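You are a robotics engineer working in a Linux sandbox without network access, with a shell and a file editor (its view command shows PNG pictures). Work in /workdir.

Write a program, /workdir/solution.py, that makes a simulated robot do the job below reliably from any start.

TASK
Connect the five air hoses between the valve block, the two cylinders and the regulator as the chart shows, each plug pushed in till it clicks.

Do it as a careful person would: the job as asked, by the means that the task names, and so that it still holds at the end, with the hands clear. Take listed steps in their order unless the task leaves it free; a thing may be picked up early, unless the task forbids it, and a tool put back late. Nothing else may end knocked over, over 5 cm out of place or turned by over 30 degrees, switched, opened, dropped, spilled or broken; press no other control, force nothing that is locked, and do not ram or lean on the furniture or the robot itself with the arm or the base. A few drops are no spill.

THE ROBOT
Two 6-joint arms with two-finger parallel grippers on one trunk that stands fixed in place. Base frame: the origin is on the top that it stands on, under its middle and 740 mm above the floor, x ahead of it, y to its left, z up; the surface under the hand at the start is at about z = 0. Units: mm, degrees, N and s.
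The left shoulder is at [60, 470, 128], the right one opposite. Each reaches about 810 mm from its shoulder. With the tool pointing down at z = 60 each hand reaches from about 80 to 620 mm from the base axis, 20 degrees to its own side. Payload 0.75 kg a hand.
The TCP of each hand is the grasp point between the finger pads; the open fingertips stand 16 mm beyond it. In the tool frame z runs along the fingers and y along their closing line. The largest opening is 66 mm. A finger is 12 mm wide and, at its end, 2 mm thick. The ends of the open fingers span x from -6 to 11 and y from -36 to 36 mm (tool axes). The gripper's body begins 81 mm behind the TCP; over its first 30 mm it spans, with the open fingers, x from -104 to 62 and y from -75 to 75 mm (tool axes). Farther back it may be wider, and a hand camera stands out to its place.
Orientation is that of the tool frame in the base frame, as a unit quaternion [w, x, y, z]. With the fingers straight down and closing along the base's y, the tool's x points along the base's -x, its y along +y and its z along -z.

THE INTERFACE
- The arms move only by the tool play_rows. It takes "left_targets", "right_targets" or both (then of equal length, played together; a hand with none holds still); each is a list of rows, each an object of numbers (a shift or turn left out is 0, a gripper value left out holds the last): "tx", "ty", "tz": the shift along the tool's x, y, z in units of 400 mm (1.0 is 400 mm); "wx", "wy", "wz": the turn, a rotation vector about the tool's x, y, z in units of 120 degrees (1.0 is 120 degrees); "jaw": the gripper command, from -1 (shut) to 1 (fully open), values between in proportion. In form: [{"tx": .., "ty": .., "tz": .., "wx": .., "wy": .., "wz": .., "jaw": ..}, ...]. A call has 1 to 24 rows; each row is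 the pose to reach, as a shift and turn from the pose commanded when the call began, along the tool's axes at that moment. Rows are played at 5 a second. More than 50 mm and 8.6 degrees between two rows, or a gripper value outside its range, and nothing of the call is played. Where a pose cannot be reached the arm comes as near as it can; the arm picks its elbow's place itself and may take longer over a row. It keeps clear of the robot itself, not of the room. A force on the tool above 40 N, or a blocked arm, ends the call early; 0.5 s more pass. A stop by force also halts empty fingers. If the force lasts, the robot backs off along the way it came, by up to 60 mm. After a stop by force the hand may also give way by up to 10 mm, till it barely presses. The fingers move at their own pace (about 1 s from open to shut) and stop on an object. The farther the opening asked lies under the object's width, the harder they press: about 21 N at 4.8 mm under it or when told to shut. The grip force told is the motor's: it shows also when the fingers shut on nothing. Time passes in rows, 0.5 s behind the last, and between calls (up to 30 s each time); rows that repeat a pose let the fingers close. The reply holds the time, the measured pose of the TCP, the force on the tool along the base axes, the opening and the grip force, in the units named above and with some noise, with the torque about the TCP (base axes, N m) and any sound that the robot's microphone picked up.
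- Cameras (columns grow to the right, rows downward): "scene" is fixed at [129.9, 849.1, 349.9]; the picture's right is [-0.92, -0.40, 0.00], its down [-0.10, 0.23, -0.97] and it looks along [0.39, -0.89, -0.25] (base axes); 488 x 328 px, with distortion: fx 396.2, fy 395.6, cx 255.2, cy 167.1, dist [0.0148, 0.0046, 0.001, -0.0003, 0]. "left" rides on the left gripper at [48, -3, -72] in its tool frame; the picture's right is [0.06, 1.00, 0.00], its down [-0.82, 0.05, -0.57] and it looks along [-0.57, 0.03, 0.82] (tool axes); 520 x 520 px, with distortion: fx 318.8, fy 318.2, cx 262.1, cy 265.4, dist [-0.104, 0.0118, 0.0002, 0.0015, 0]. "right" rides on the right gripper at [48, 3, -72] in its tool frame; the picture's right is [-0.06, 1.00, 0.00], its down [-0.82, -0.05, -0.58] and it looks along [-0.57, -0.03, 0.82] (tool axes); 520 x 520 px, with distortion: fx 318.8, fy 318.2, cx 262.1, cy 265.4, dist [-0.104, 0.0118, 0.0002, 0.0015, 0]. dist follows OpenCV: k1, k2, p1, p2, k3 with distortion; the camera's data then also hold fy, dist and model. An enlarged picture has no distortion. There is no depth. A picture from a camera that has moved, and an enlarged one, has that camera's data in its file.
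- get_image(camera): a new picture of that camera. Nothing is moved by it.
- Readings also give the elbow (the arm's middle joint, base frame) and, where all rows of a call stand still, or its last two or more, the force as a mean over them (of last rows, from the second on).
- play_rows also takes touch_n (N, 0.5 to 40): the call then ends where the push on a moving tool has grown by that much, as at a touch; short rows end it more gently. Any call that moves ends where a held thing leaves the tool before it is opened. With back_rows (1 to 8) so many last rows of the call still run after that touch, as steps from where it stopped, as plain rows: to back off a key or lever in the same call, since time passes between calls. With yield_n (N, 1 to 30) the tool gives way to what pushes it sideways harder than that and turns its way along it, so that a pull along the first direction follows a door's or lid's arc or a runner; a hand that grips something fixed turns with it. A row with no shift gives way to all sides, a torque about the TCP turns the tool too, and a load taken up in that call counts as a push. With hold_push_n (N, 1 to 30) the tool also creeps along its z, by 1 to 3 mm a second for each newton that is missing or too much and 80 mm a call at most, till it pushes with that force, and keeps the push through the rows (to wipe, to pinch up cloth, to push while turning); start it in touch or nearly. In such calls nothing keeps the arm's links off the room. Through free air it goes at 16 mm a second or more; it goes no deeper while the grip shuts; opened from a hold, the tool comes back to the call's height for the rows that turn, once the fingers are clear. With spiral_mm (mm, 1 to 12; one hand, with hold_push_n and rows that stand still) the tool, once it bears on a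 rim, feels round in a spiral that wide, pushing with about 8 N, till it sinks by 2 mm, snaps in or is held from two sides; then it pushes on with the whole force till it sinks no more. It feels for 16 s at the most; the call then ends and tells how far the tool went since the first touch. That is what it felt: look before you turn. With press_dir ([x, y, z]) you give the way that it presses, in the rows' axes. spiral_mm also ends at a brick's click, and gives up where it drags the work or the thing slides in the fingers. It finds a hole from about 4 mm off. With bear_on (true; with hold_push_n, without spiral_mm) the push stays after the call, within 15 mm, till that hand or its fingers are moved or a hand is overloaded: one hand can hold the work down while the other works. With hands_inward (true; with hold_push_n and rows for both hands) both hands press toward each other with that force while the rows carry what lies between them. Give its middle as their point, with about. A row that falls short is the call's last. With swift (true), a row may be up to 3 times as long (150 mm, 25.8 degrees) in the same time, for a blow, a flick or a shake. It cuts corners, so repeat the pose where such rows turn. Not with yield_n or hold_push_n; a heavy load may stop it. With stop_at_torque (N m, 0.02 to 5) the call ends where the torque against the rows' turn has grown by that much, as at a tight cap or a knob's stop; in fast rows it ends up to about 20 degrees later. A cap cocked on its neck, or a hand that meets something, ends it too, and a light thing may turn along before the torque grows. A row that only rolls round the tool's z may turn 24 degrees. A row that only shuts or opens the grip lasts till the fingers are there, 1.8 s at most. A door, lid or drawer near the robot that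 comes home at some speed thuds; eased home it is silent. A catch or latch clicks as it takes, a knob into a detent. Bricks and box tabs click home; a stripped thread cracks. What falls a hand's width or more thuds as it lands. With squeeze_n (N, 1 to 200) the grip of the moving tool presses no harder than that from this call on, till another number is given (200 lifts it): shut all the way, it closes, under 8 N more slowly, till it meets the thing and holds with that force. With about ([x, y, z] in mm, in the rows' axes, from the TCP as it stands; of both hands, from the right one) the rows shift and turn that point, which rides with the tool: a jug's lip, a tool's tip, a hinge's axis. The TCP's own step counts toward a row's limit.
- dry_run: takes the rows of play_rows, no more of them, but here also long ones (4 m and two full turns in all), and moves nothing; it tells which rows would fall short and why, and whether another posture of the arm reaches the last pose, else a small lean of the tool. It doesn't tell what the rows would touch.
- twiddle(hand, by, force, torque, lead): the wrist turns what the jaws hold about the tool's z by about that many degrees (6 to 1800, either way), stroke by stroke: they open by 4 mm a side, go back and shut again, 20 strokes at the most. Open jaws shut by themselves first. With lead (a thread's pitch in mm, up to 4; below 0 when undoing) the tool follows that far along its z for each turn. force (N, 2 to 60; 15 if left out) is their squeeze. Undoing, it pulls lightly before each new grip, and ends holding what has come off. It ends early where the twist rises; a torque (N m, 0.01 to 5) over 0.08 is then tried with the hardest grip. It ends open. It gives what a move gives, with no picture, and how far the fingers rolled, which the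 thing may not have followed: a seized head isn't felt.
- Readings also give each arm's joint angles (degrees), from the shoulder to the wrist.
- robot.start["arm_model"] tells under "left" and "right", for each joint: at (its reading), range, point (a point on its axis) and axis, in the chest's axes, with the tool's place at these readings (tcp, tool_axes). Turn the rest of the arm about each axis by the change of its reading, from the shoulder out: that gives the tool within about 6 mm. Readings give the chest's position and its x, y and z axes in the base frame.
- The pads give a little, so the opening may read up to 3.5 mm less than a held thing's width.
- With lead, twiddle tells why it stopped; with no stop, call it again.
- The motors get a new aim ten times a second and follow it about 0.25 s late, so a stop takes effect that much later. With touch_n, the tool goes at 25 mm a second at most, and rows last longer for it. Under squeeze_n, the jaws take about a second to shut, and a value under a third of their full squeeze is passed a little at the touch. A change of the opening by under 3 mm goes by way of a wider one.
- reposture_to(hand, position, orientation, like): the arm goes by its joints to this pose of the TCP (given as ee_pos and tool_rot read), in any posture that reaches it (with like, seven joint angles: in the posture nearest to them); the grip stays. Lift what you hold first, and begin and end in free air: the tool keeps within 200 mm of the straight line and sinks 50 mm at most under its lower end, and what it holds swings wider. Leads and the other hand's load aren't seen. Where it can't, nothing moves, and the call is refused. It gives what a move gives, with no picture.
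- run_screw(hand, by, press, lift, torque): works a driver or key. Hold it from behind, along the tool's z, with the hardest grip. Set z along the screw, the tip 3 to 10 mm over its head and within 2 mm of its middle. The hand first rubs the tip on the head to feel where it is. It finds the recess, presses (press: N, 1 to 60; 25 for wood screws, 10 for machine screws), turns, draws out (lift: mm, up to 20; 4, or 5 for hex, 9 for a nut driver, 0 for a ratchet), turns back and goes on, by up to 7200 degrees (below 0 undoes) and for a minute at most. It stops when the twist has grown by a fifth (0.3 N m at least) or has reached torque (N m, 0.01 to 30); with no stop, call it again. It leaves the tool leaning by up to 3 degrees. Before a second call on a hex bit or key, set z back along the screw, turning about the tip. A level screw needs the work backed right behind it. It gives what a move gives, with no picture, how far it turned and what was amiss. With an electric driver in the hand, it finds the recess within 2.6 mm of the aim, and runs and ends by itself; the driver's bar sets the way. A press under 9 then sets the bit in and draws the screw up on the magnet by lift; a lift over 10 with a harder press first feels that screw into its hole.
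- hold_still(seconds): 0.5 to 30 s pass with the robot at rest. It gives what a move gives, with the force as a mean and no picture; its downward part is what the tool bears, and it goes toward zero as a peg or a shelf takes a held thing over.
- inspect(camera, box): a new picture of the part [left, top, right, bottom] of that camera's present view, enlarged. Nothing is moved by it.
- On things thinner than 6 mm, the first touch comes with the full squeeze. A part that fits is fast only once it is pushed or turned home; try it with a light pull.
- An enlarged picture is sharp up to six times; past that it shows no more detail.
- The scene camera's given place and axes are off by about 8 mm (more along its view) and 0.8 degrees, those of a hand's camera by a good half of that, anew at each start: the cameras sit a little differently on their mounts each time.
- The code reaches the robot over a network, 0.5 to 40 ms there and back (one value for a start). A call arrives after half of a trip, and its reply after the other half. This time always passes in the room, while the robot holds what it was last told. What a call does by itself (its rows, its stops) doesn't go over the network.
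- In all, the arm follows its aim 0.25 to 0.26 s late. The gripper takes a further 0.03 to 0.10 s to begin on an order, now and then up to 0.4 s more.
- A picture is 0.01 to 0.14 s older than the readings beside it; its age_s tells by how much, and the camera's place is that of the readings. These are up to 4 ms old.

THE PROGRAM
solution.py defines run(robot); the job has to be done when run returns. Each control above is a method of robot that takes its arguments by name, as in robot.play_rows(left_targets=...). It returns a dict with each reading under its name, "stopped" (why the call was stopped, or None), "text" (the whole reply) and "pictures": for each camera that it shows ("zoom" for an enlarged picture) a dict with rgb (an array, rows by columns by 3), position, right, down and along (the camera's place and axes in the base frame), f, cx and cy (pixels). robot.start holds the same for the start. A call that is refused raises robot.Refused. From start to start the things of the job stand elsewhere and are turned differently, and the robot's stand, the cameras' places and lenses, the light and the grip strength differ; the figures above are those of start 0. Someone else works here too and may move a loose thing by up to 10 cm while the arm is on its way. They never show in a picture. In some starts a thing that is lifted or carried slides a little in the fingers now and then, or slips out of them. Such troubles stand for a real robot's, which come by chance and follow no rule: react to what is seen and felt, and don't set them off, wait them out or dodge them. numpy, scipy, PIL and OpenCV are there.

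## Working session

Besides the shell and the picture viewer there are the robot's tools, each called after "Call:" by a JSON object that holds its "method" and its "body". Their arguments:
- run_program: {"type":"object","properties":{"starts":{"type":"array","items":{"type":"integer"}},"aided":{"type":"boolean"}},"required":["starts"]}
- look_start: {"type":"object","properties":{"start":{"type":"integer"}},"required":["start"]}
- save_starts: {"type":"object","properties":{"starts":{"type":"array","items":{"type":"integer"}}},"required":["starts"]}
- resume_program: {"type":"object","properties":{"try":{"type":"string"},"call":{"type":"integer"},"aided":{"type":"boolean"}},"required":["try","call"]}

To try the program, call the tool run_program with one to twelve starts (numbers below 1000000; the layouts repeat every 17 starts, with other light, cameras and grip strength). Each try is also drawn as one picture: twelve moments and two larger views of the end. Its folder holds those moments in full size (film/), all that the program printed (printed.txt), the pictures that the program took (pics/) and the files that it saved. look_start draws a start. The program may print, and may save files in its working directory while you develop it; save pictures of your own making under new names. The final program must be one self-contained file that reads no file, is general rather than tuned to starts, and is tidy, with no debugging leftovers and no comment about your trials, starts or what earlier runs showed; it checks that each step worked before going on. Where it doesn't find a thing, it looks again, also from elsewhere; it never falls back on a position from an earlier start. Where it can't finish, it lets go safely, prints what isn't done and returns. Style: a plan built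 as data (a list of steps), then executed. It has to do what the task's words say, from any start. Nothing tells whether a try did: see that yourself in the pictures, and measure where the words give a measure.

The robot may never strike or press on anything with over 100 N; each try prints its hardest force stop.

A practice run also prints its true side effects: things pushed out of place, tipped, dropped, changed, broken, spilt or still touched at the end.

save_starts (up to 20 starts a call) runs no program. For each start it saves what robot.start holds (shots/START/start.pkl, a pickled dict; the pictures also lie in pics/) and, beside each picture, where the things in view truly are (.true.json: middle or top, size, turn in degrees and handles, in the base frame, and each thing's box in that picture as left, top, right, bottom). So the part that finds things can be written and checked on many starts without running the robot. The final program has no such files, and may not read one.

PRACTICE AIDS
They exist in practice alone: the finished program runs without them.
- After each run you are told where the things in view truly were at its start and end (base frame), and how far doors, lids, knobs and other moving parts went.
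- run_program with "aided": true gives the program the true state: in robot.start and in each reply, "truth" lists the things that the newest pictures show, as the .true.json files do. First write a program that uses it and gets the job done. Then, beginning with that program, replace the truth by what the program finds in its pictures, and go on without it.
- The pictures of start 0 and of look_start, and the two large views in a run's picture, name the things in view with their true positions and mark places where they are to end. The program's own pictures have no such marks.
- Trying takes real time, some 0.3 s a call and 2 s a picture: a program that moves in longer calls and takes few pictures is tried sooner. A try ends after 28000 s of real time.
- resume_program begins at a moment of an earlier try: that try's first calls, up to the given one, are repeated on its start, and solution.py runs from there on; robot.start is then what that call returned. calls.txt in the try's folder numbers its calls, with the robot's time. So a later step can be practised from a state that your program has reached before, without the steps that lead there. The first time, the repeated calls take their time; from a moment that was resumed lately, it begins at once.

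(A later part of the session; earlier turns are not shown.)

```bash
cd /workdir; cat dev/p6_job.py
```

```text
# ---------------------------------------------------------------- the job

# Views for the calibration, as the left arm takes them: distance from the ports, y, z, yaw, pitch, roll.
SURVEY = [(165, 300, 130, 0, 15, 0), (125, 240, 85, -25, 30, 10), (145, 180, 150, 15, 5, 0),
          (120, 140, 80, 20, 30, -10), (175, 90, 120, 0, 20, -25), (115, 40, 80, -15, 30, -10),
          (175, 20, 85, 15, 30, 5), (125, 100, 110, -30, 25, 15)]
# What the opening may read with nothing but the wanted part between the fingers.
WIDTHS = {"sleeve": (14.0, 17.3), "ferrule": (2.0, 17.3), "hose": (2.0, 7.5)}
ATTEMPTS = 5  # for one port, before the next has its turn
ROUNDS = 6
TIME_ALLOWED = 3000.0  # seconds

Find = namedtuple("Find", "plug sure sights")  # a loose plug, whether it was clearly seen, and close sights of it


class Job:
    def __init__(self, robot):
        self.arms = [Arm(robot, side) for side in SIDES]
        self.calibration = Calibration({arm.side: arm.kinematics for arm in self.arms})
        self.bench = Bench(self.calibration)
        self.expected = {}  # where to look first for each hose's loose plugs
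        self.failed = []  # places where a grasp came to nothing
        self.moved = dict.fromkeys(CHART, 0)  # how often a hose's next plug was laid elsewhere
        self.checked = set()  # ports seen to be connected since a hand last touched anything
        self.reseated = set()  # ports whose plug was pushed in again after it had crept out

    def in_time(self):
        return max(arm.time for arm in self.arms) < TIME_ALLOWED

    def heard_pop(self):
        """Whether a plug was heard to come out since the last check began."""
        return any("pop" in arm.heard for arm in self.arms)

    def done(self):
        return len(self.checked) == len(PORT_ROW) and not self.heard_pop()

    def use(self, arm):
        for other in self.arms:
            if other is not arm:
                other.park()
        return arm

    def go_to_view(self, spot, distance, yaw=0.0):
        """Brings a hand over a spot; gives its arm, or None if neither reaches."""
        views = [(plan_view(arm, self.bench, spot, distance, yaw), arm) for arm in self.arms]
        _, choice = cheapest((cost + 1.5 * arm.parked, (arm, pose)) for (cost, pose), arm in views)
        if choice is None:
            return None
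        arm, pose = choice
        try:
            self.recover()
            self.use(arm).travel(pose)
        except Setback as setback:
            print(f"A view is left out: {setback}")
            return None
        return arm

    # ---- finding the bench

    def distance_to_ports(self, arm):
        """Roughly how far ahead the ports are, seen from a safe height."""
        places = []
        for x, y, z, pitch in [(290, 150, 170, 25), (290, 40, 170, 25), (310, 260, 150, 25), (330, 100, 140, 15),
                               (250, 100, 200, 10), (340, 60, 170, 35)]:
            arm.travel(Pose(np.array([x, arm.sign * y, z], float), tool_axes(0, pitch)))
            view = arm.look()
            places += [hole_place(view, hole) for hole in find_holes(view.rgb)]
            if len(places) >= 5:
                return np.median(places, axis=0)[0]
        raise Setback("the ports are not in sight")

    def calibrate(self):
        views = {arm.side: [] for arm in self.arms}
        for shift in (-30, 25, -85):
            for arm in self.arms:
                ahead = self.distance_to_ports(self.use(arm))
                for distance, y, z, yaw, pitch, roll in SURVEY:
                    pose = Pose(np.array([ahead - distance, arm.sign * y + shift, z]),
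                                tool_axes(arm.sign * yaw, pitch, arm.sign * roll))
                    if arm.strain(pose) < np.inf:
                        arm.travel(pose)
                        views[arm.side].append(arm.look())
            if self.calibration.begin(views) > 0.7:
                for arm in self.arms:
                    arm.eye = Eye(views[arm.side])
                return
        raise Setback("the ports seen do not make up the bench")

    # ---- planning

    def survey(self):
        """Sights of the whole table from high up."""
        spots = self.bench.place([(-235, y, 0) for y in range(300, -401, -140)])
        arms = (self.go_to_view(spot, 215.0) for spot in spots[::1 if self.arms[1].parked else -1])
        return [arm.see() for arm in arms if arm is not None]

    def crossings(self, colours):
        """For each pair (upper, lower) of loose hoses, how far ahead they cross that way."""
        sights, hoses, ahead = self.survey(), [], {}
        for colour in colours:
            leads = best_apart([lead for sight in sights for lead in self.leads(sight, colour)])
            plugs = [plug for plug, _, _ in leads[:2]]
            hoses += [(colour, trace_from(sights, plug, 0.55 * HOSE_LENGTH, 25.0)[0]) for plug in plugs]
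            if plugs:
                self.expected[colour] = np.mean([plug.p for plug in plugs], axis=0)
        for upper, lower, place in find_crossings(sights, hoses):
            ahead[upper, lower] = max(ahead.get((upper, lower), 0.0), place[0])
        return ahead

    def plan(self):
        """The steps that are left. A hose that lies on another near its plugs comes before that one."""
        waiting = [colour for colour in CHART if self.bench.open_ports(colour)]
        loose = [colour for colour in waiting if len(self.bench.open_ports(colour)) == 2]
        ahead, steps = self.crossings(loose) if len(loose) > 1 else {}, []
        while waiting:
            colour = min(waiting, key=lambda lower: sum(ahead.get((upper, lower), 0) > ahead.get((lower, upper), 0)
                                                        for upper in waiting))
            waiting.remove(colour)
            steps += [(Job.connect, port) for port in CHART[colour] if port != LAST_PORT]
        return steps + [(Job.connect, LAST_PORT), (Job.check,), (Job.clear_hands,)]

    # ---- finding plugs

    def leads(self, sight, colour):
        """What looks like a loose plug in a sight: (plug, how sure, view)."""
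        for port in self.bench.connected & set(CHART[colour]):
            seated = self.bench.seated(colour, port)
            paint_over(sight.likeness[colour], sight.view, seated.p + FERRULE_END * seated.axis,
                       seated.p + (SLEEVE_HALF + 1) * seated.axis, SLEEVE_RADIUS + 1.5, np.nan)
        return [(plug, sureness, sight.view) for plug, sureness in find_plugs(sight, colour, self.bench)]

    def scan(self, colour):
        """Yields sights of the table, outward from where a hose's loose plugs are expected."""
        middle = np.mean([self.bench.port(port) for port in CHART[colour]], axis=0) - self.bench.inward * 90
        cells = self.bench.place([(x, y, LYING_HEIGHT) for x in range(-370, 0, 30) for y in range(-570, 451, 30)])
        unseen, yaw = cells[self.bench.may_lie(cells)], (0.0, 30.0, -30.0)[len(self.failed) % 3]
        while len(unseen) and self.in_time():
            spot = unseen[np.linalg.norm(unseen - self.expected.get(colour, middle), axis=1).argmin()]
            unseen = unseen[np.linalg.norm(unseen - spot, axis=1) > 45]
            arm = self.go_to_view(spot, 150.0, yaw)
            if arm is not None:
                sight = arm.see()
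                corners = sight.view.project(unseen[:, None] + 25 * direction(np.arange(0.0, 360, 90), 0.0))
                unseen = unseen[np.isnan(sample(sight.unseen, corners)).any(1) | (sight.view.depth(unseen) > 340)]
                yield sight

    def examine(self, plug, view):
        """Looks closely, from three places, at what seems to be a plug."""
        arm = self.go_to_view(plug.p - 15 * plug.axis, 105.0, np.clip(yaw_of(plug.axis), -30, 30))
        if arm is None:
            return None
        middle, sights = arm.target, []
        for shift in ((0, 26, 0), (0, -26, 0), (45, 0, 15)):
            pose = shifted(middle, middle.R @ shift)
            arm.move(pose if arm.strain(pose) < np.inf and self.bench.clears(pose, 8) else middle, rest=1)
            sights.append(arm.see())
        near = [lead for lead in self.leads(sights[0], plug.colour) + self.leads(sights[2], plug.colour)
                if np.linalg.norm(lead[0].p[:2] - plug.p[:2]) < 35]
        fits = [locate_plug(sights, view, seen) for seen, _, view in best_apart(near)[:2] + [(plug, 0.0, view)]]
        best, sureness = max(fits, key=lambda fit: fit[1] - np.linalg.norm(fit[0].p[:2] - plug.p[:2]) / 100)
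        sure = sureness > 0.45 and self.bench.has_room_for(best) and self.bench.gap(best.p) > 3
        return Find(best if sure else plug, sure, sights)

    def follow(self, colour):
        """Follows a hose from its connected plug to the other end."""
        sights = self.survey()
        for port in self.bench.connected & set(CHART[colour]):
            hose, _ = trace_from(sights, self.bench.seated(colour, port), HOSE_LENGTH)
            if len(hose) * TRACE_STEP > 0.7 * HOSE_LENGTH:
                end = Plug(colour, hose[-3], unit(hose[-3] - hose[-8]))
                nearest = min(sights, key=lambda sight: abs(sight.view.pose.p[1] - end.p[1]))
                return self.examine(end, nearest.view)
        return None

    def search(self, colour, port):
        """Finds the loose plug for a port: of two, the one on that port's side."""
        wanted = len(self.bench.open_ports(colour))
        leftward = np.sign(2 * PORT_ROW[port] - sum(PORT_ROW[end] for end in CHART[colour]))
        leads, rejected, patience = [], [], 3
        for count, sight in enumerate(self.scan(colour)):
            leads = best_apart([lead for lead in leads + self.leads(sight, colour)
                                if all(np.linalg.norm(lead[0].p - place) > 12 for place in rejected)])
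            patience -= bool(leads)
            if len(leads) >= wanted and (wanted == 1 or leads[1][1] > 0.5) or leads and patience < 0:
                for plug, _, view in sorted(leads[:wanted], key=lambda lead: 60 * self.failures_near(lead[0].p, 30)
                                            - leftward * self.bench.local(lead[0].p)[1]):
                    find = self.examine(plug, view)
                    if find and find.sure:
                        return find
                    rejected.append(plug.p)
            find = self.follow(colour) if count == 3 and wanted == 1 else None
            if find:
                return find
        self.failed.append(self.bench.port(port))
        raise Setback(f"no loose {colour} plug is in sight")

    def failures_near(self, place, distance):
        return sum(np.linalg.norm(place - other) < distance for other in self.failed)

    # ---- handling plugs

    def choose_grasp(self, find, hose, port, clutter):
        """The best grasp: on the sleeve to connect the plug, or farther back to lay it elsewhere first."""
        options = []
        for hold in holds_along(find.plug if find.sure else None, hose):
            extra = crowding(clutter, hold) + 4 * self.failures_near(hold.p, 9)
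            if hold.kind == "sleeve":
                extra += 8 * overlaid(find.sights, find.plug)
            else:
                extra += 2.5 + 2 * self.moved[find.plug.colour] + abs(hold.behind - 35) / 30
            for arm in self.arms:
                cost, pose = plan_grasp(arm, self.bench, hold)
                if pose is not None and hold.kind == "sleeve":
                    cost += plan_insertion(arm, self.bench, in_tool(pose, find.plug), port)[0]
                options.append((cost + extra + 0.3 * arm.parked, Grasp(arm, hold, pose)))
        _, grasp = cheapest(options)
        if grasp is None:
            self.failed.append(find.plug.p)
            raise Setback(f"no arm can take the {find.plug.colour} plug")
        return grasp

    def aim_grasp(self, grasp, plug):
        """Looks again from over the grasp; gives the grasp, set right, and what it is to hold."""
        arm, hold, pose = grasp
        self.use(arm).travel(backed(pose, HOVER))
        sight = arm.see()
        shifts = np.outer(np.linspace(-5, 5, 21), unit(np.cross(UP, hold.axis)))
        points = hold.p + shifts[:, None] + np.outer(np.linspace(-14, 14, 15), hold.axis)
        showing = np.nan_to_num(sample(sight.odds[plug.colour], sight.view.project(points))).mean(1)
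        if showing.max() < -0.2:
            raise Setback(f"the {plug.colour} hose is not where it was seen")
        if hold.kind == "hose":
            shift = shifts[(showing - np.linalg.norm(shifts, axis=1) / 30).argmax()]
        else:
            seen, (sureness,) = confirm_plug([sight], plug, near_plug(plug, 0.5, 0.02))
            shift = (seen.p - plug.p) * (sureness > 0.5)
        held = Plug(plug.colour, (plug.p if hold.kind == "sleeve" else hold.p) + shift, hold.axis)
        return Grasp(arm, hold._replace(p=hold.p + shift), shifted(pose, shift * [1, 1, 0])), held

    def close_on(self, grasp, held):
        """Comes down with the fingers shut, so that they part the hoses above, and then takes hold."""
        arm, hold, pose = grasp
        self.checked.clear()
        arm.grip(2.0)
        arm.move(backed(pose, 45), step=12)
        free = arm.creep(backed(pose, 21), 12, 2.5) < 7
        if free:
            arm.grip(OPENING[hold.kind])
        if not free or arm.creep(pose, 7, 1.2) > 4.5:
            arm.relax()
            arm.move(backed(arm.target, HOVER), step=10)
            raise Setback(f"something keeps the fingers from the {held.colour} plug")
        arm.held = in_tool(arm.pose, held)
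        arm.grip(0, rows=2)
        if not WIDTHS[hold.kind][0] < arm.width < WIDTHS[hold.kind][1]:
            self.let_go(arm)
            raise Setback(f"the fingers did not close on the {held.colour} {hold.kind} alone")

    def lift(self, arm, covered):
        """Draws a plug out from under other hoses and the ports, and lifts it."""
        plug, pose = in_room(arm.target, arm.held), arm.target
        out = -50.0 * covered * unit(plug.axis * [1, 1, 0])
        back = out - self.bench.inward * max(self.bench.local(plug.p + out)[0] + PLUG_TIP + 45, 0.0)
        arm.move(shifted(pose, 4 * UP), shifted(pose, out + 5 * UP), shifted(pose, back + 10 * UP),
                 shifted(pose, back + max(75 - plug.p[2], 20) * UP), step=12)

    def lay_down(self, arm, place, clearance):
        _, roll = plan_holding(arm, self.bench, arm.held, place, 12)
        try:
            if roll is not None:
                pose = holding(arm.held, place, roll)
                over = shifted(pose, UP * max(arm.target.p[2] - pose.p[2], clearance))
                arm.move(shifted(arm.target, UP * (over.p[2] - arm.target.p[2])), over, pose, step=10, rest=1)
        finally:
            self.expected[place.colour] = in_room(arm.pose, arm.held).p
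            self.let_go(arm, 40.0)  # so wide that a springy hose cannot wedge itself between the fingers

    def let_go(self, arm, opening=27.0):
        arm.held = None
        arm.grip(max(arm.width, opening), rows=2)
        arm.move(backed(arm.target, 30), step=10)
        arm.move(raised(arm.target))
        arm.grip(FULL_OPENING)

    def measure_held(self, arm):
        """Updates where the plug sits in the fingers; gives how far its tip has shifted there."""
        view = arm.look((150, 130, 370, 350))
        plug, share = find_held_plug(view, arm.eye, in_room(view.tool, arm.held))
        if share < 0.5 or not WIDTHS["sleeve"][0] < arm.width < WIDTHS["sleeve"][1]:
            raise Setback(f"the {arm.held.colour} plug is not well held")
        before, arm.held = arm.held, in_tool(view.tool, plug)
        return np.linalg.norm(arm.held.p - before.p + PLUG_TIP * (arm.held.axis - before.axis))

    def at_port(self, arm, port, depth, roll, offset=0.0):
        return shifted(holding(arm.held, self.bench.seated(arm.held.colour, port, depth), roll), offset)

    def depth_in(self, arm, port):
        plug = in_room(arm.pose, arm.held)
        return (plug.p + PLUG_TIP * plug.axis - self.bench.port(port)) @ self.bench.inward

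    def line_up(self, arm, port):
        """Brings the held plug in front of a port and looks at both; gives the roll to hold it at."""
        for _ in range(3):
            _, roll = plan_insertion(arm, self.bench, arm.held, port)
            if roll is None:
                raise Setback(f"the plug sits too askew in the fingers for port {port}")
            pose = self.at_port(arm, port, -28.0, roll)
            if np.linalg.norm(pose.p - arm.target.p) > 30:
                arm.move(shifted(pose, 30 * UP - 14 * self.bench.inward), step=20)
            arm.move(pose, step=8, rest=1)
            view = arm.look()
            if self.calibration.match(arm.side, view, find_holes(view.rgb), 3.0):
                self.calibration.fit()
            if self.measure_held(arm) < 4.0:
                break
        return roll

    def press(self, arm, port, roll, offset, force):
        pose = self.at_port(arm, port, min(self.depth_in(arm, port) + 2.0, HOME_DEPTH + 2), roll, offset)
        arm.push(pose, in_room(arm.pose, arm.held).p, force * self.bench.inward)

    def push_home(self, arm, port, roll, offset=0.0):
        """Pushes ever harder, and once more after the click; tells whether there was one."""
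        since = len(arm.heard)

        def clicked():
            return any(sound in arm.heard[since:] for sound in ("snap", "click"))

        for force in (6.0, 12.0, 17.0, 22.0, 27.0, 31.0, 34.0):
            self.press(arm, port, roll, offset, force)
            if clicked():
                self.press(arm, port, roll, offset, 12.0)
                break
            if force > 10 and not 3.5 < self.depth_in(arm, port) < HOME_DEPTH + 6:  # on the rim, or past the port
                break
        return clicked()

    def insert(self, arm, port):
        inward, sideways = self.bench.inward, np.cross(UP, self.bench.inward)
        for offset in (0 * UP, 0 * UP, 1.8 * UP, -1.8 * UP, 1.8 * sideways, -1.8 * sideways):
            roll = self.line_up(arm, port)
            if all(arm.creep(self.at_port(arm, port, -3.0, roll, offset), 6.3, 0.8) > 2.5 for _ in range(2)):
                raise Setback(f"something holds the hand back from port {port}")
            arm.creep(self.at_port(arm, port, 4.0, roll, offset), 3.6, 1.0, inward)
            if self.push_home(arm, port, roll, offset):
                self.bench.connected.add(port)
                arm.relax()
                self.let_go(arm)
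                return
            arm.move(self.at_port(arm, port, -20.0, roll, offset), step=4)
        raise Setback(f"the plug does not click into port {port}")

    def recover(self):
        """Lays down what a hand may still hold, clear of the ports, and opens both hands."""
        for arm in self.arms:
            if arm.held is not None and arm.width > 2.5:
                plug = in_room(arm.pose, arm.held)
                spot = plug.p - self.bench.inward * max(self.bench.local(plug.p)[0] + 80, 0.0)
                spot[2] = LYING_HEIGHT + 2
                self.lay_down(arm, Plug(plug.colour, spot, unit(plug.axis * [1, 1, 0])), 5.0)
            elif arm.jaw < 1:
                self.let_go(arm)

    def connect_next(self, colour, port):
        """Connects a plug to a port, or lays it where it can be taken better."""
        find = self.search(colour, port)
        self.expected[colour] = find.plug.p
        hose, _ = trace_from(find.sights, find.plug, 150.0)
        clutter = Clutter(find.sights, find.plug, hose)
        grasp = self.choose_grasp(find, hose, port, clutter)
        self.failed.append(grasp.hold.p)
        grasp, held = self.aim_grasp(grasp, find.plug)
        self.close_on(grasp, held)
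        if grasp.hold.kind == "sleeve":
            self.lift(grasp.arm, lies_under(clutter, find.plug))
            self.insert(grasp.arm, port)
            self.failed.clear()
            self.moved[colour] = 0
            self.expect_beside(colour, port)
            print(f"The {colour} plug clicked into port {port}.")
        else:
            least = 45.0 + 20 * min(self.moved[colour], 3)
            place = plan_clear_place(grasp.arm, self.bench, grasp.hold, port, clutter, least)
            if place is None:
                raise Setback(f"there is no better place for the {colour} plug")
            self.moved[colour] += 1
            self.lay_down(grasp.arm, place, 12.0)
            self.failed.pop()

    def expect_beside(self, colour, port):
        """A hose drags its other plug along to somewhere beside the port."""
        here, other = self.bench.port(port), self.bench.port(next(end for end in CHART[colour] if end != port))
        self.expected[colour] = here + 75 * unit(other - here) - 65 * self.bench.inward

    def connect(self, port):
        colour = colour_of(port)
        for _ in range(ATTEMPTS):
            try:
                self.recover()
                if self.heard_pop():
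                    self.check()
                if port in self.bench.connected or not self.in_time():
                    return
                self.connect_next(colour, port)
            except Setback as setback:
                print(f"Setback with the {colour} hose: {setback}")

    # ---- checking

    def seated_depth(self, colour, port):
        """How deep the hose's plug is seen to be in a port, by the best of some views; None if it is not there."""
        depths = []
        for yaw in (0.0, 40.0, -40.0):
            arm = self.go_to_view(self.bench.seated(colour, port).p, 70.0, yaw)
            if arm is not None:
                depth, sureness = find_seated_plug(arm.see(), colour, self.bench.port(port), self.bench.inward)
                depths += [depth] * int(sureness > 0.45)
            if max(depths, default=0.0) > SNUG_DEPTH:
                break
        return max(depths, default=None)

    def reseat(self, plug, port):
        """Takes a plug that sticks out of its port and pushes it home."""
        self.reseated.add(port)
        self.bench.connected.remove(port)
        hold = holds_along(plug, [])[0]
        _, grasp = cheapest((cost, Grasp(arm, hold, pose)) for arm in self.arms
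                            for cost, pose in [plan_grasp(arm, self.bench, hold)])
        self.bench.connected.add(port)
        if grasp is None:
            raise Setback(f"the plug in port {port} gives no grasp")
        arm = self.use(grasp.arm)
        arm.travel(backed(grasp.pose, HOVER))
        self.close_on(grasp, plug)
        self.push_home(arm, port, 0.0)
        arm.relax()
        self.let_go(arm)

    def check(self):
        """Looks at each connected port; a plug that is not home is pushed in or counts as loose."""
        self.recover()
        if self.heard_pop():
            self.checked.clear()
        for arm in self.arms:
            arm.heard = ""
        for port in PORT_ROW:
            if port in self.bench.connected - self.checked:
                colour = colour_of(port)
                depth = self.seated_depth(colour, port)
                if depth is not None and depth > (LATCHED_DEPTH if port in self.reseated else SNUG_DEPTH):
                    self.checked.add(port)
                    continue
                print(f"The {colour} plug is not home in port {port}.")
                if depth is None:
                    self.bench.connected.remove(port)
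                    self.expected[colour] = self.bench.port(port) - 50 * self.bench.inward
                else:
                    self.reseat(self.bench.seated(colour, port, depth), port)

    def clear_hands(self):
        self.recover()
        for arm in self.arms:
            arm.park()

    def report(self):
        missing = [f"{colour} to {port}" for colour in CHART for port in CHART[colour] if port not in self.checked]
        print("Not done: " + ", ".join(missing) + "." if missing else "All five hoses are connected.")


def execute(job, steps):
    """Carries out (function, arguments...) steps; tells whether all went well. One that fails stops no other."""
    smooth = True
    for step, *arguments in steps:
        try:
            step(job, *arguments)
        except Exception as trouble:
            print(f"Setback in step {step.__name__}: {trouble}")
            smooth = False
    return smooth


def work_round(job):
    if job.in_time() and not job.done():
        execute(job, job.plan())


def run(robot):
    job = Job(robot)
    if any(execute(job, [(Job.calibrate,)]) for _ in range(2)):
        execute(job, [(work_round,)] * ROUNDS)
    execute(job, [(Job.clear_hands,), (Job.report,)])
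```

```bash
cd /workdir; cat dev/p1_geom.py dev/p3_arm.py
```

```text
"""Connects the five air hoses of the cylinder test bench as its chart shows."""
from collections import namedtuple
from itertools import combinations

import cv2
import numpy as np
from scipy.spatial.transform import Rotation

# ---------------------------------------------------------------- the things of the job (mm)

# The chart, in the usual order of work; each hose goes to its outer port first.
CHART = {"black": ("P1", "4"), "green": ("P2", "3"), "red": ("F1", "2"), "yellow": ("F2", "1"), "blue": ("OUT", "IN")}
LAST_PORT = "IN"  # its hose has to be laid across two others
# The ports stand in one row on the bench: each one's place along it, leftward from port 3.
PORT_ROW = {"F1": 270.0, "F2": 180.0, "1": 100.0, "2": 50.0, "3": 0.0, "4": -50.0,
            "IN": -100.0, "P1": -215.0, "P2": -315.0, "OUT": -400.0}
PORT_HEIGHT = 45.0
HOLE_WIDTH = 8.0
HOSE_LENGTH = 486.0  # from one plug's ferrule to the front of the other's sleeve

SIDES = {"left": 1.0, "right": -1.0}
UP = np.array([0.0, 0.0, 1.0])


def colour_of(port):
    return next(colour for colour in CHART if port in CHART[colour])


# ---------------------------------------------------------------- geometry

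Pose = namedtuple("Pose", "p R")


def unit(v):
    return v / np.linalg.norm(v, axis=-1, keepdims=True)


def turn(axis, angle):
    """Rotation matrices about the x, y or z axis (0, 1, 2) by angles in radians."""
    angle = np.asarray(angle, float)
    i, j = (axis + 1) % 3, (axis + 2) % 3
    R = np.zeros(angle.shape + (3, 3))
    R[..., axis, axis] = 1.0
    R[..., i, i] = R[..., j, j] = np.cos(angle)
    R[..., j, i] = np.sin(angle)
    R[..., i, j] = -R[..., j, i]
    return R


def from_rotvec(v):
    return cv2.Rodrigues(np.asarray(v, float))[0]


def to_rotvec(R):
    return Rotation.from_matrix(R).as_rotvec()


def tool_axes(yaw, pitch, roll=0.0):
    """Fingers down, leaning ahead by pitch, rolled about the heading, which is yaw (degrees)."""
    yaw, pitch, roll = np.radians([yaw, pitch, roll])
    return turn(2, yaw) @ turn(0, roll) @ turn(1, np.pi - pitch)


def heading(yaw):
    return np.array([np.cos(np.radians(yaw)), np.sin(np.radians(yaw)), 0.0])


def yaw_of(v):
    return float(np.degrees(np.arctan2(v[1], v[0])))


def wrap(degrees):
    return (degrees + 180.0) % 360.0 - 180.0


def blend(a, b, share):
    return Pose(a.p + (b.p - a.p) * share, a.R @ from_rotvec(to_rotvec(a.R.T @ b.R) * share))


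def robust_fit(residuals, x, step, rounds, priors=0, first_scale=30.0):
    """Gauss-Newton with outliers fading out; the first `priors` residuals always count fully."""
    x = np.array(x, float)
    for i in range(rounds):
        r = residuals(x)
        J = np.array([residuals(x + d) - r for d in np.eye(len(x)) * step]).T / step
        weight = 1.0 / (1.0 + (r / max(2.5, first_scale * 0.5 ** i)) ** 2)
        weight[:priors] = 1.0
        x -= np.linalg.solve(J.T @ (J * weight[:, None]), J.T @ (weight * r))
    return x


class Chain:
    """The ideal arm: a turning shoulder, two links in a plane and a ball wrist."""

    def __init__(self, start, side):
        model = start["arm_model"][side]
        points = np.array(model["point"])
        self.shoulder = points[1] + np.array(start["chest position"])
        self.upper = np.linalg.norm(points[3] - points[1])
        self.fore = np.linalg.norm(points[5] - points[3])
        self.hand = np.linalg.norm(np.array(model["tcp"]) - points[5])

    def forward(self, q):
        upper = turn(2, q[..., 0]) @ turn(1, q[..., 1])
        fore = upper @ turn(1, q[..., 2])
        R = fore @ turn(2, q[..., 3]) @ turn(1, q[..., 4]) @ turn(2, q[..., 5])
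        reach = upper[..., 2] * self.upper + fore[..., 2] * self.fore + R[..., 2] * self.hand
        return Pose(self.shoulder + reach, R)

    def inverse(self, pose):
        """Joint angles for a pose; out of reach, those of the arm stretched toward it."""
        wrist = pose.p - pose.R[:, 2] * self.hand - self.shoulder
        span, a, b = np.linalg.norm(wrist), self.upper, self.fore
        swing = np.arctan2(wrist[1], wrist[0])
        elbow = np.arccos(np.clip((span ** 2 - a * a - b * b) / (2 * a * b), -1, 1))
        lean = np.arccos(wrist[2] / span) - np.arctan2(b * np.sin(elbow), a + b * np.cos(elbow))
        W = (turn(2, swing) @ turn(1, lean + elbow)).T @ pose.R
        return np.array([swing, lean, elbow, np.arctan2(W[1, 2], W[0, 2]),
                         np.arccos(np.clip(W[2, 2], -1, 1)), np.arctan2(W[2, 1], -W[2, 0])])

    def jacobian(self, q):
        swung = turn(2, q[0])
        upper = swung @ turn(1, q[1])
        fore = upper @ turn(1, q[2])
        rolled = fore @ turn(2, q[3])
        hand = rolled @ turn(1, q[4])
        elbow = upper[:, 2] * self.upper
        wrist = elbow + fore[:, 2] * self.fore
        axes = np.array([UP, swung[:, 1], swung[:, 1], fore[:, 2], rolled[:, 1], hand[:, 2]])
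        points = np.array([0 * UP, 0 * UP, elbow, wrist, wrist, wrist])
        return np.vstack([np.cross(axes, wrist + hand[:, 2] * self.hand - points).T, axes.T])


def given_camera_pose(picture):
    u, _, vt = np.linalg.svd(np.array([picture[k] for k in ("right", "down", "along")], float).T)
    return Pose(np.array(picture["position"], float), u @ vt)


def read_pose(reply, side):
    w, x, y, z = reply[side + "_tool_rot"]
    return Pose(np.array(reply[side + "_ee_pos"], float), Rotation.from_quat([x, y, z, w]).as_matrix())


class Kinematics:
    """Maps the motors' angles to where the tool and its camera truly are.

    `error` holds the joints' zero errors, the shift and tilt of the arm's foot, and the shift
    and tilt of the camera on its mount (mm and degrees); SPREAD is how large they may be.
    """
    SPREAD = np.array([0.8, 0.8, 0.8, 3.0, 3.0, 3.0] + [6.0, 4.0, 3.0] + [0.4] * 3 + [5.0] * 3 + [0.5] * 3)

    def __init__(self, start, side):
        self.chain = Chain(start, side)
        tool, camera = read_pose(start, side), given_camera_pose(start["pictures"][side])
        self.mount = Pose(tool.R.T @ (camera.p - tool.p), tool.R.T @ camera.R)
        self.error = np.zeros(18)

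    def tool(self, q, error=None):
        error = self.error if error is None else error
        p, R = self.chain.forward(q + np.radians(error[:6]))
        tilt, foot = from_rotvec(np.radians(error[9:12])), self.chain.shoulder
        return Pose((p - foot) @ tilt.T + foot + error[6:9], tilt @ R)

    def joints(self, pose):
        tilt, foot = from_rotvec(np.radians(self.error[9:12])), self.chain.shoulder
        ideal = Pose((pose.p - foot - self.error[6:9]) @ tilt + foot, tilt.T @ pose.R)
        return self.chain.inverse(ideal) - np.radians(self.error[:6])

    def camera_on_tool(self, error=None):
        error = self.error if error is None else error
        return Pose(self.mount.p + error[12:15], from_rotvec(np.radians(error[15:])) @ self.mount.R)

    def camera(self, q, error=None):
        tool, mount = self.tool(q, error), self.camera_on_tool(error)
        return Pose(tool.p + tool.R @ mount.p, tool.R @ mount.R)

    def joints_of_picture(self, picture):
        camera = given_camera_pose(picture)
        R = camera.R @ self.mount.R.T
        return self.chain.inverse(Pose(camera.p - R @ self.mount.p, R))


class View:
    """A hand camera's picture, placed in the room by the arm's present calibration."""

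    def __init__(self, picture, kinematics):
        self.rgb = picture["rgb"]
        self.kinematics = kinematics
        self.q = kinematics.joints_of_picture(picture)
        self.focal = np.array([picture["f"], picture.get("fy", picture["f"])], float)
        self.centre = np.array([picture["cx"], picture["cy"]], float)
        self.dist = np.array(picture.get("dist", np.zeros(5)), float)
        self.place()

    def place(self):
        self.pose = self.kinematics.camera(self.q)
        self.tool = self.kinematics.tool(self.q)

    def distorted(self, n):
        k1, k2, p1, p2, k3 = self.dist
        x, y = n[..., 0], n[..., 1]
        r2 = np.minimum(x * x + y * y, 2.5)
        radial = 1 + r2 * (k1 + r2 * (k2 + r2 * k3))
        return np.stack([x * radial + 2 * p1 * x * y + p2 * (r2 + 2 * x * x),
                         y * radial + p1 * (r2 + 2 * y * y) + 2 * p2 * x * y], -1)

    def slopes(self, pixels):
        """The undistorted x/z and y/z of the pixels' rays, in the camera's own axes."""
        seen = (np.asarray(pixels, float) - self.centre) / self.focal
        n = seen.copy()
        for _ in range(12):
            n += seen - self.distorted(n)
        return n

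    def rays(self, pixels):
        n = self.slopes(pixels)
        return np.concatenate([n, np.ones(n.shape[:-1] + (1,))], -1) @ self.pose.R.T

    def on_level(self, pixels, z):
        rays = self.rays(pixels)
        return self.pose.p + rays * ((z - self.pose.p[2]) / np.minimum(rays[..., 2:], -1e-3))

    def depth(self, points):
        return (points - self.pose.p) @ self.pose.R[:, 2]

    def project(self, points):
        X = (points - self.pose.p) @ self.pose.R
        return self.distorted(X[..., :2] / np.maximum(X[..., 2:], 1.0)) * self.focal + self.centre


def sample(image, pixels):
    """The image's values at sub-pixel places; not-a-number outside it."""
    flat = pixels.reshape(-1, 2).astype(np.float32)
    padded = np.concatenate([flat, np.zeros((1024 - len(flat) % 1024, 2), np.float32)]).reshape(-1, 1024, 2)
    values = cv2.remap(image, padded, None, cv2.INTER_LINEAR, borderValue=[np.nan] * 3)
    return values.reshape(padded.size // 2, -1)[:len(flat)].reshape(pixels.shape[:-1] + image.shape[2:])


# ---------------------------------------------------------------- moving an arm

FULL_OPENING = 66.0
TRAVEL_HEIGHT = 95.0


class Setback(Exception):
    """A step did not work out; it may be tried again."""


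def backed(pose, distance):
    """The pose drawn back along the fingers."""
    return Pose(pose.p - pose.R[:, 2] * distance, pose.R)


def shifted(pose, shift):
    return Pose(pose.p + shift, pose.R)


def raised(pose):
    return backed(pose, max(TRAVEL_HEIGHT - pose.p[2], 0.0) / -pose.R[2, 2])


def steps_between(a, b, millimetres, degrees):
    angle = np.degrees(np.linalg.norm(to_rotvec(a.R.T @ b.R)))
    return int(np.ceil(max(np.linalg.norm(b.p - a.p) / millimetres, angle / degrees, 0.1) - 0.01))


class Arm:
    """One arm, moved in true (calibrated) coordinates.

    `q` holds the joints' measured angles, `goal` where they should be and `aim` what they were told;
    `bias` is what their aims need against the load that the hand now bears.
    """
    # How far friction lets each joint trail its aim, while its angle grows and while it shrinks.
    TRAIL = np.radians([[0.15, 0.42, 0.25, 0.2, 0.2, 0.15], [0.15, 0.85, 0.22, 0.15, 0.15, 0.15]])
    MOST_BIAS = np.radians([2.2, 1.0, 1.0, 2.0, 1.5, 2.5])
    STIFFNESS = np.array([190.0, 300.0, 300.0, 60.0, 100.0, 40.0])  # N m per radian, as pushes reckon with it

    def __init__(self, robot, side):
        self.robot, self.side, self.sign = robot, side, SIDES[side]
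        self.kinematics = Kinematics(robot.start, side)
        self.chain = self.kinematics.chain
        self.jaw, self.heard, self.held, self.eye = 1.0, "", None, None
        self.parked = self.astray = False
        self.take(robot.start)
        self.aim, self.goal, self.bias = self.q, self.q, np.zeros(6)

    def take(self, reply):
        self.q = self.chain.inverse(read_pose(reply, self.side))
        self.width = float(reply[self.side + "_grip_width"])
        self.time, self.readings = float(reply["time_s"]), reply[self.side + "_joint angles"]
        self.heard += str(reply.get("heard") or "")

    @property
    def pose(self):
        return self.kinematics.tool(self.q)

    @property
    def target(self):
        return self.kinematics.tool(self.goal)

    def juts_out(self, q):
        """Whether the elbow stands far behind the arm's foot or outside of it, where a wall may be."""
        return q[1] < 0 and (q[1] < np.radians(-14) or self.sign * np.sin(q[0]) * np.sin(q[1]) * self.chain.upper > 22)

    def upright(self, pose):
        """The pose, moved away from the arm's foot till the elbow does not jut out."""
        q = self.kinematics.joints(pose)
        return self.upright(shifted(pose, 3 * heading(np.degrees(q[0])))) if self.juts_out(q) else pose

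    def strain(self, pose):
        """How awkward a pose is; infinite if the arm is not to take it."""
        q = self.kinematics.joints(pose)
        _, lean, elbow, fore, wrist, hand = np.degrees(q)
        if self.juts_out(q) or not (lean < 78 and 28 < elbow < 150 and 17 < wrist < 122
                                    and max(abs(fore), abs(hand)) < 160 and abs(pose.p[1]) < 540):
            return np.inf
        excess = np.array([-lean / 10, (55 - elbow) / 12, (33 - wrist) / 10, (abs(hand) - 110) / 30])
        return np.sum(np.maximum(excess, 0) ** 2)

    def order(self, control, **arguments):
        """Calls one of the robot's controls that moves this arm."""
        try:
            reply = getattr(self.robot, control)(**arguments)
        except self.robot.Refused as refusal:
            self.goal = self.aim
            raise Setback(str(refusal)) from refusal
        self.take(reply)
        self.astray |= bool(reply["stopped"]) or "out of reach" in reply["text"]
        if reply["stopped"]:
            self.aim, self.goal, self.bias = self.q, self.q, np.zeros(6)
            raise Setback(reply["stopped"])

    def send(self, aims):
        """Plays joint aims as rows."""
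        self.parked, way = False, [self.chain.forward(self.aim)]
        for pose in map(self.chain.forward, aims):
            count = steps_between(way[-1], pose, 45.0, 8.0)
            way += [blend(way[-1], pose, (i + 1) / count) for i in range(count)]
        for first in range(0, len(way) - 1, 24):
            here, rows = way[first], []
            for p, R in way[first + 1:first + 25]:
                values = np.r_[here.R.T @ (p - here.p) / 400, np.degrees(to_rotvec(here.R.T @ R)) / 120, self.jaw]
                rows.append(dict(zip(("tx", "ty", "tz", "wx", "wy", "wz", "jaw"), map(float, values))))
            self.order("play_rows", **{self.side + "_targets": rows})
            self.aim = self.chain.inverse(way[first + len(rows)])

    def reset_aim(self):
        """Tells the goal in absolute terms: rows go by the robot's own aim, which strays where one falls short."""
        p, R = self.chain.forward(self.goal)
        self.order("reposture_to", hand=self.side, position=p.tolist(), like=[float(angle) for angle in self.readings],
                   orientation=np.roll(Rotation.from_matrix(R).as_quat(), 1).tolist())
        self.aim, self.astray = self.goal, False

    def way_through(self, poses, step):
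        """Joint angles along straight lines through the poses."""
        here, way = self.target, []
        for pose in poses:
            count = steps_between(here, pose, step, 6.0)
            way += [self.kinematics.joints(self.upright(blend(here, pose, (i + 1) / count))) for i in range(count)]
            here = pose
        for q in way:
            q[1:3] += max(np.radians(20) - q[2], 0) * np.array([-0.5, 1])  # never quite stretched
        return way

    def aim_for(self, q, before):
        share = np.clip((q - before) / np.radians(0.06), -1, 1)
        return q + self.bias + share * np.where(share > 0, *self.TRAIL)

    def move(self, *poses, step=30.0, rest=0):
        way = self.way_through(poses, step)
        aims = [self.aim_for(q, before) for q, before in zip(way, [self.q] + way)]
        self.goal = way[-1]
        self.send(aims + aims[-1:] * rest)

    def travel(self, pose):
        """Goes to a pose by a way that keeps above the hoses, and comes to rest there."""
        near = np.linalg.norm(pose.p - self.target.p) < 25
        self.bias = np.zeros(6)
        self.move(*([pose] if near else [raised(self.target), raised(pose), pose]), rest=1)
        if self.astray or steps_between(self.pose, self.target, 22.0, 3.0) > 1:
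            self.reset_aim()
        if steps_between(self.pose, self.target, 32.0, 5.0) > 1:
            self.relax()
            raise Setback(f"the {self.side} arm did not get where it was sent")

    def creep(self, pose, step, tolerance, free=0 * UP):
        """Goes to a pose step by step, making up for what the joints lag; tells how far off it ends.

        Along the direction `free` it may be held back.
        """
        way = self.way_through([pose], step)
        for i, q in enumerate(way + way[-1:] * 4):
            self.goal = q
            self.send([self.aim_for(q, self.q)] * 2)
            off = self.target.p - self.pose.p
            allowed = free * (off @ free)
            lag = q - self.q - np.linalg.solve(self.chain.jacobian(q), np.r_[allowed, 0, 0, 0])
            self.bias = np.clip(self.bias + 0.55 * lag, -self.MOST_BIAS, self.MOST_BIAS)
            miss = np.linalg.norm(off - allowed)
            if i >= len(way) - 1 and miss < tolerance or i > 1 and miss > 11:
                break
        return miss

    def push(self, pose, point, force):
        """Aims beyond a pose by as much as makes the soft joints put a force on a point at the tool."""
        wrench = np.r_[force, np.cross(point - self.pose.p, force)] / 1000
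        self.goal = self.kinematics.joints(pose)
        self.send([self.aim_for(self.goal, self.q) + self.chain.jacobian(self.q).T @ wrench / self.STIFFNESS] * 3)

    def relax(self):
        self.goal, self.bias = self.q, np.zeros(6)
        self.send([self.q] * 2)

    def grip(self, opening, rows=1):
        self.jaw = float(np.clip(2 * opening / FULL_OPENING - 1, -1, 1))
        self.send([self.aim] * rows)

    def park(self):
        if not self.parked:
            self.travel(Pose(np.array([300.0, self.sign * 400.0, 220.0]), tool_axes(0, 0)))
            self.parked = True

    def look(self, box=None):
        if box is None:
            picture = self.robot.get_image(camera=self.side)["pictures"][self.side]
        else:
            picture = self.robot.inspect(camera=self.side, box=list(box))["pictures"]["zoom"]
        return View(picture, self.kinematics)

    def see(self):
        return Sight(self.look(), self.eye)
```

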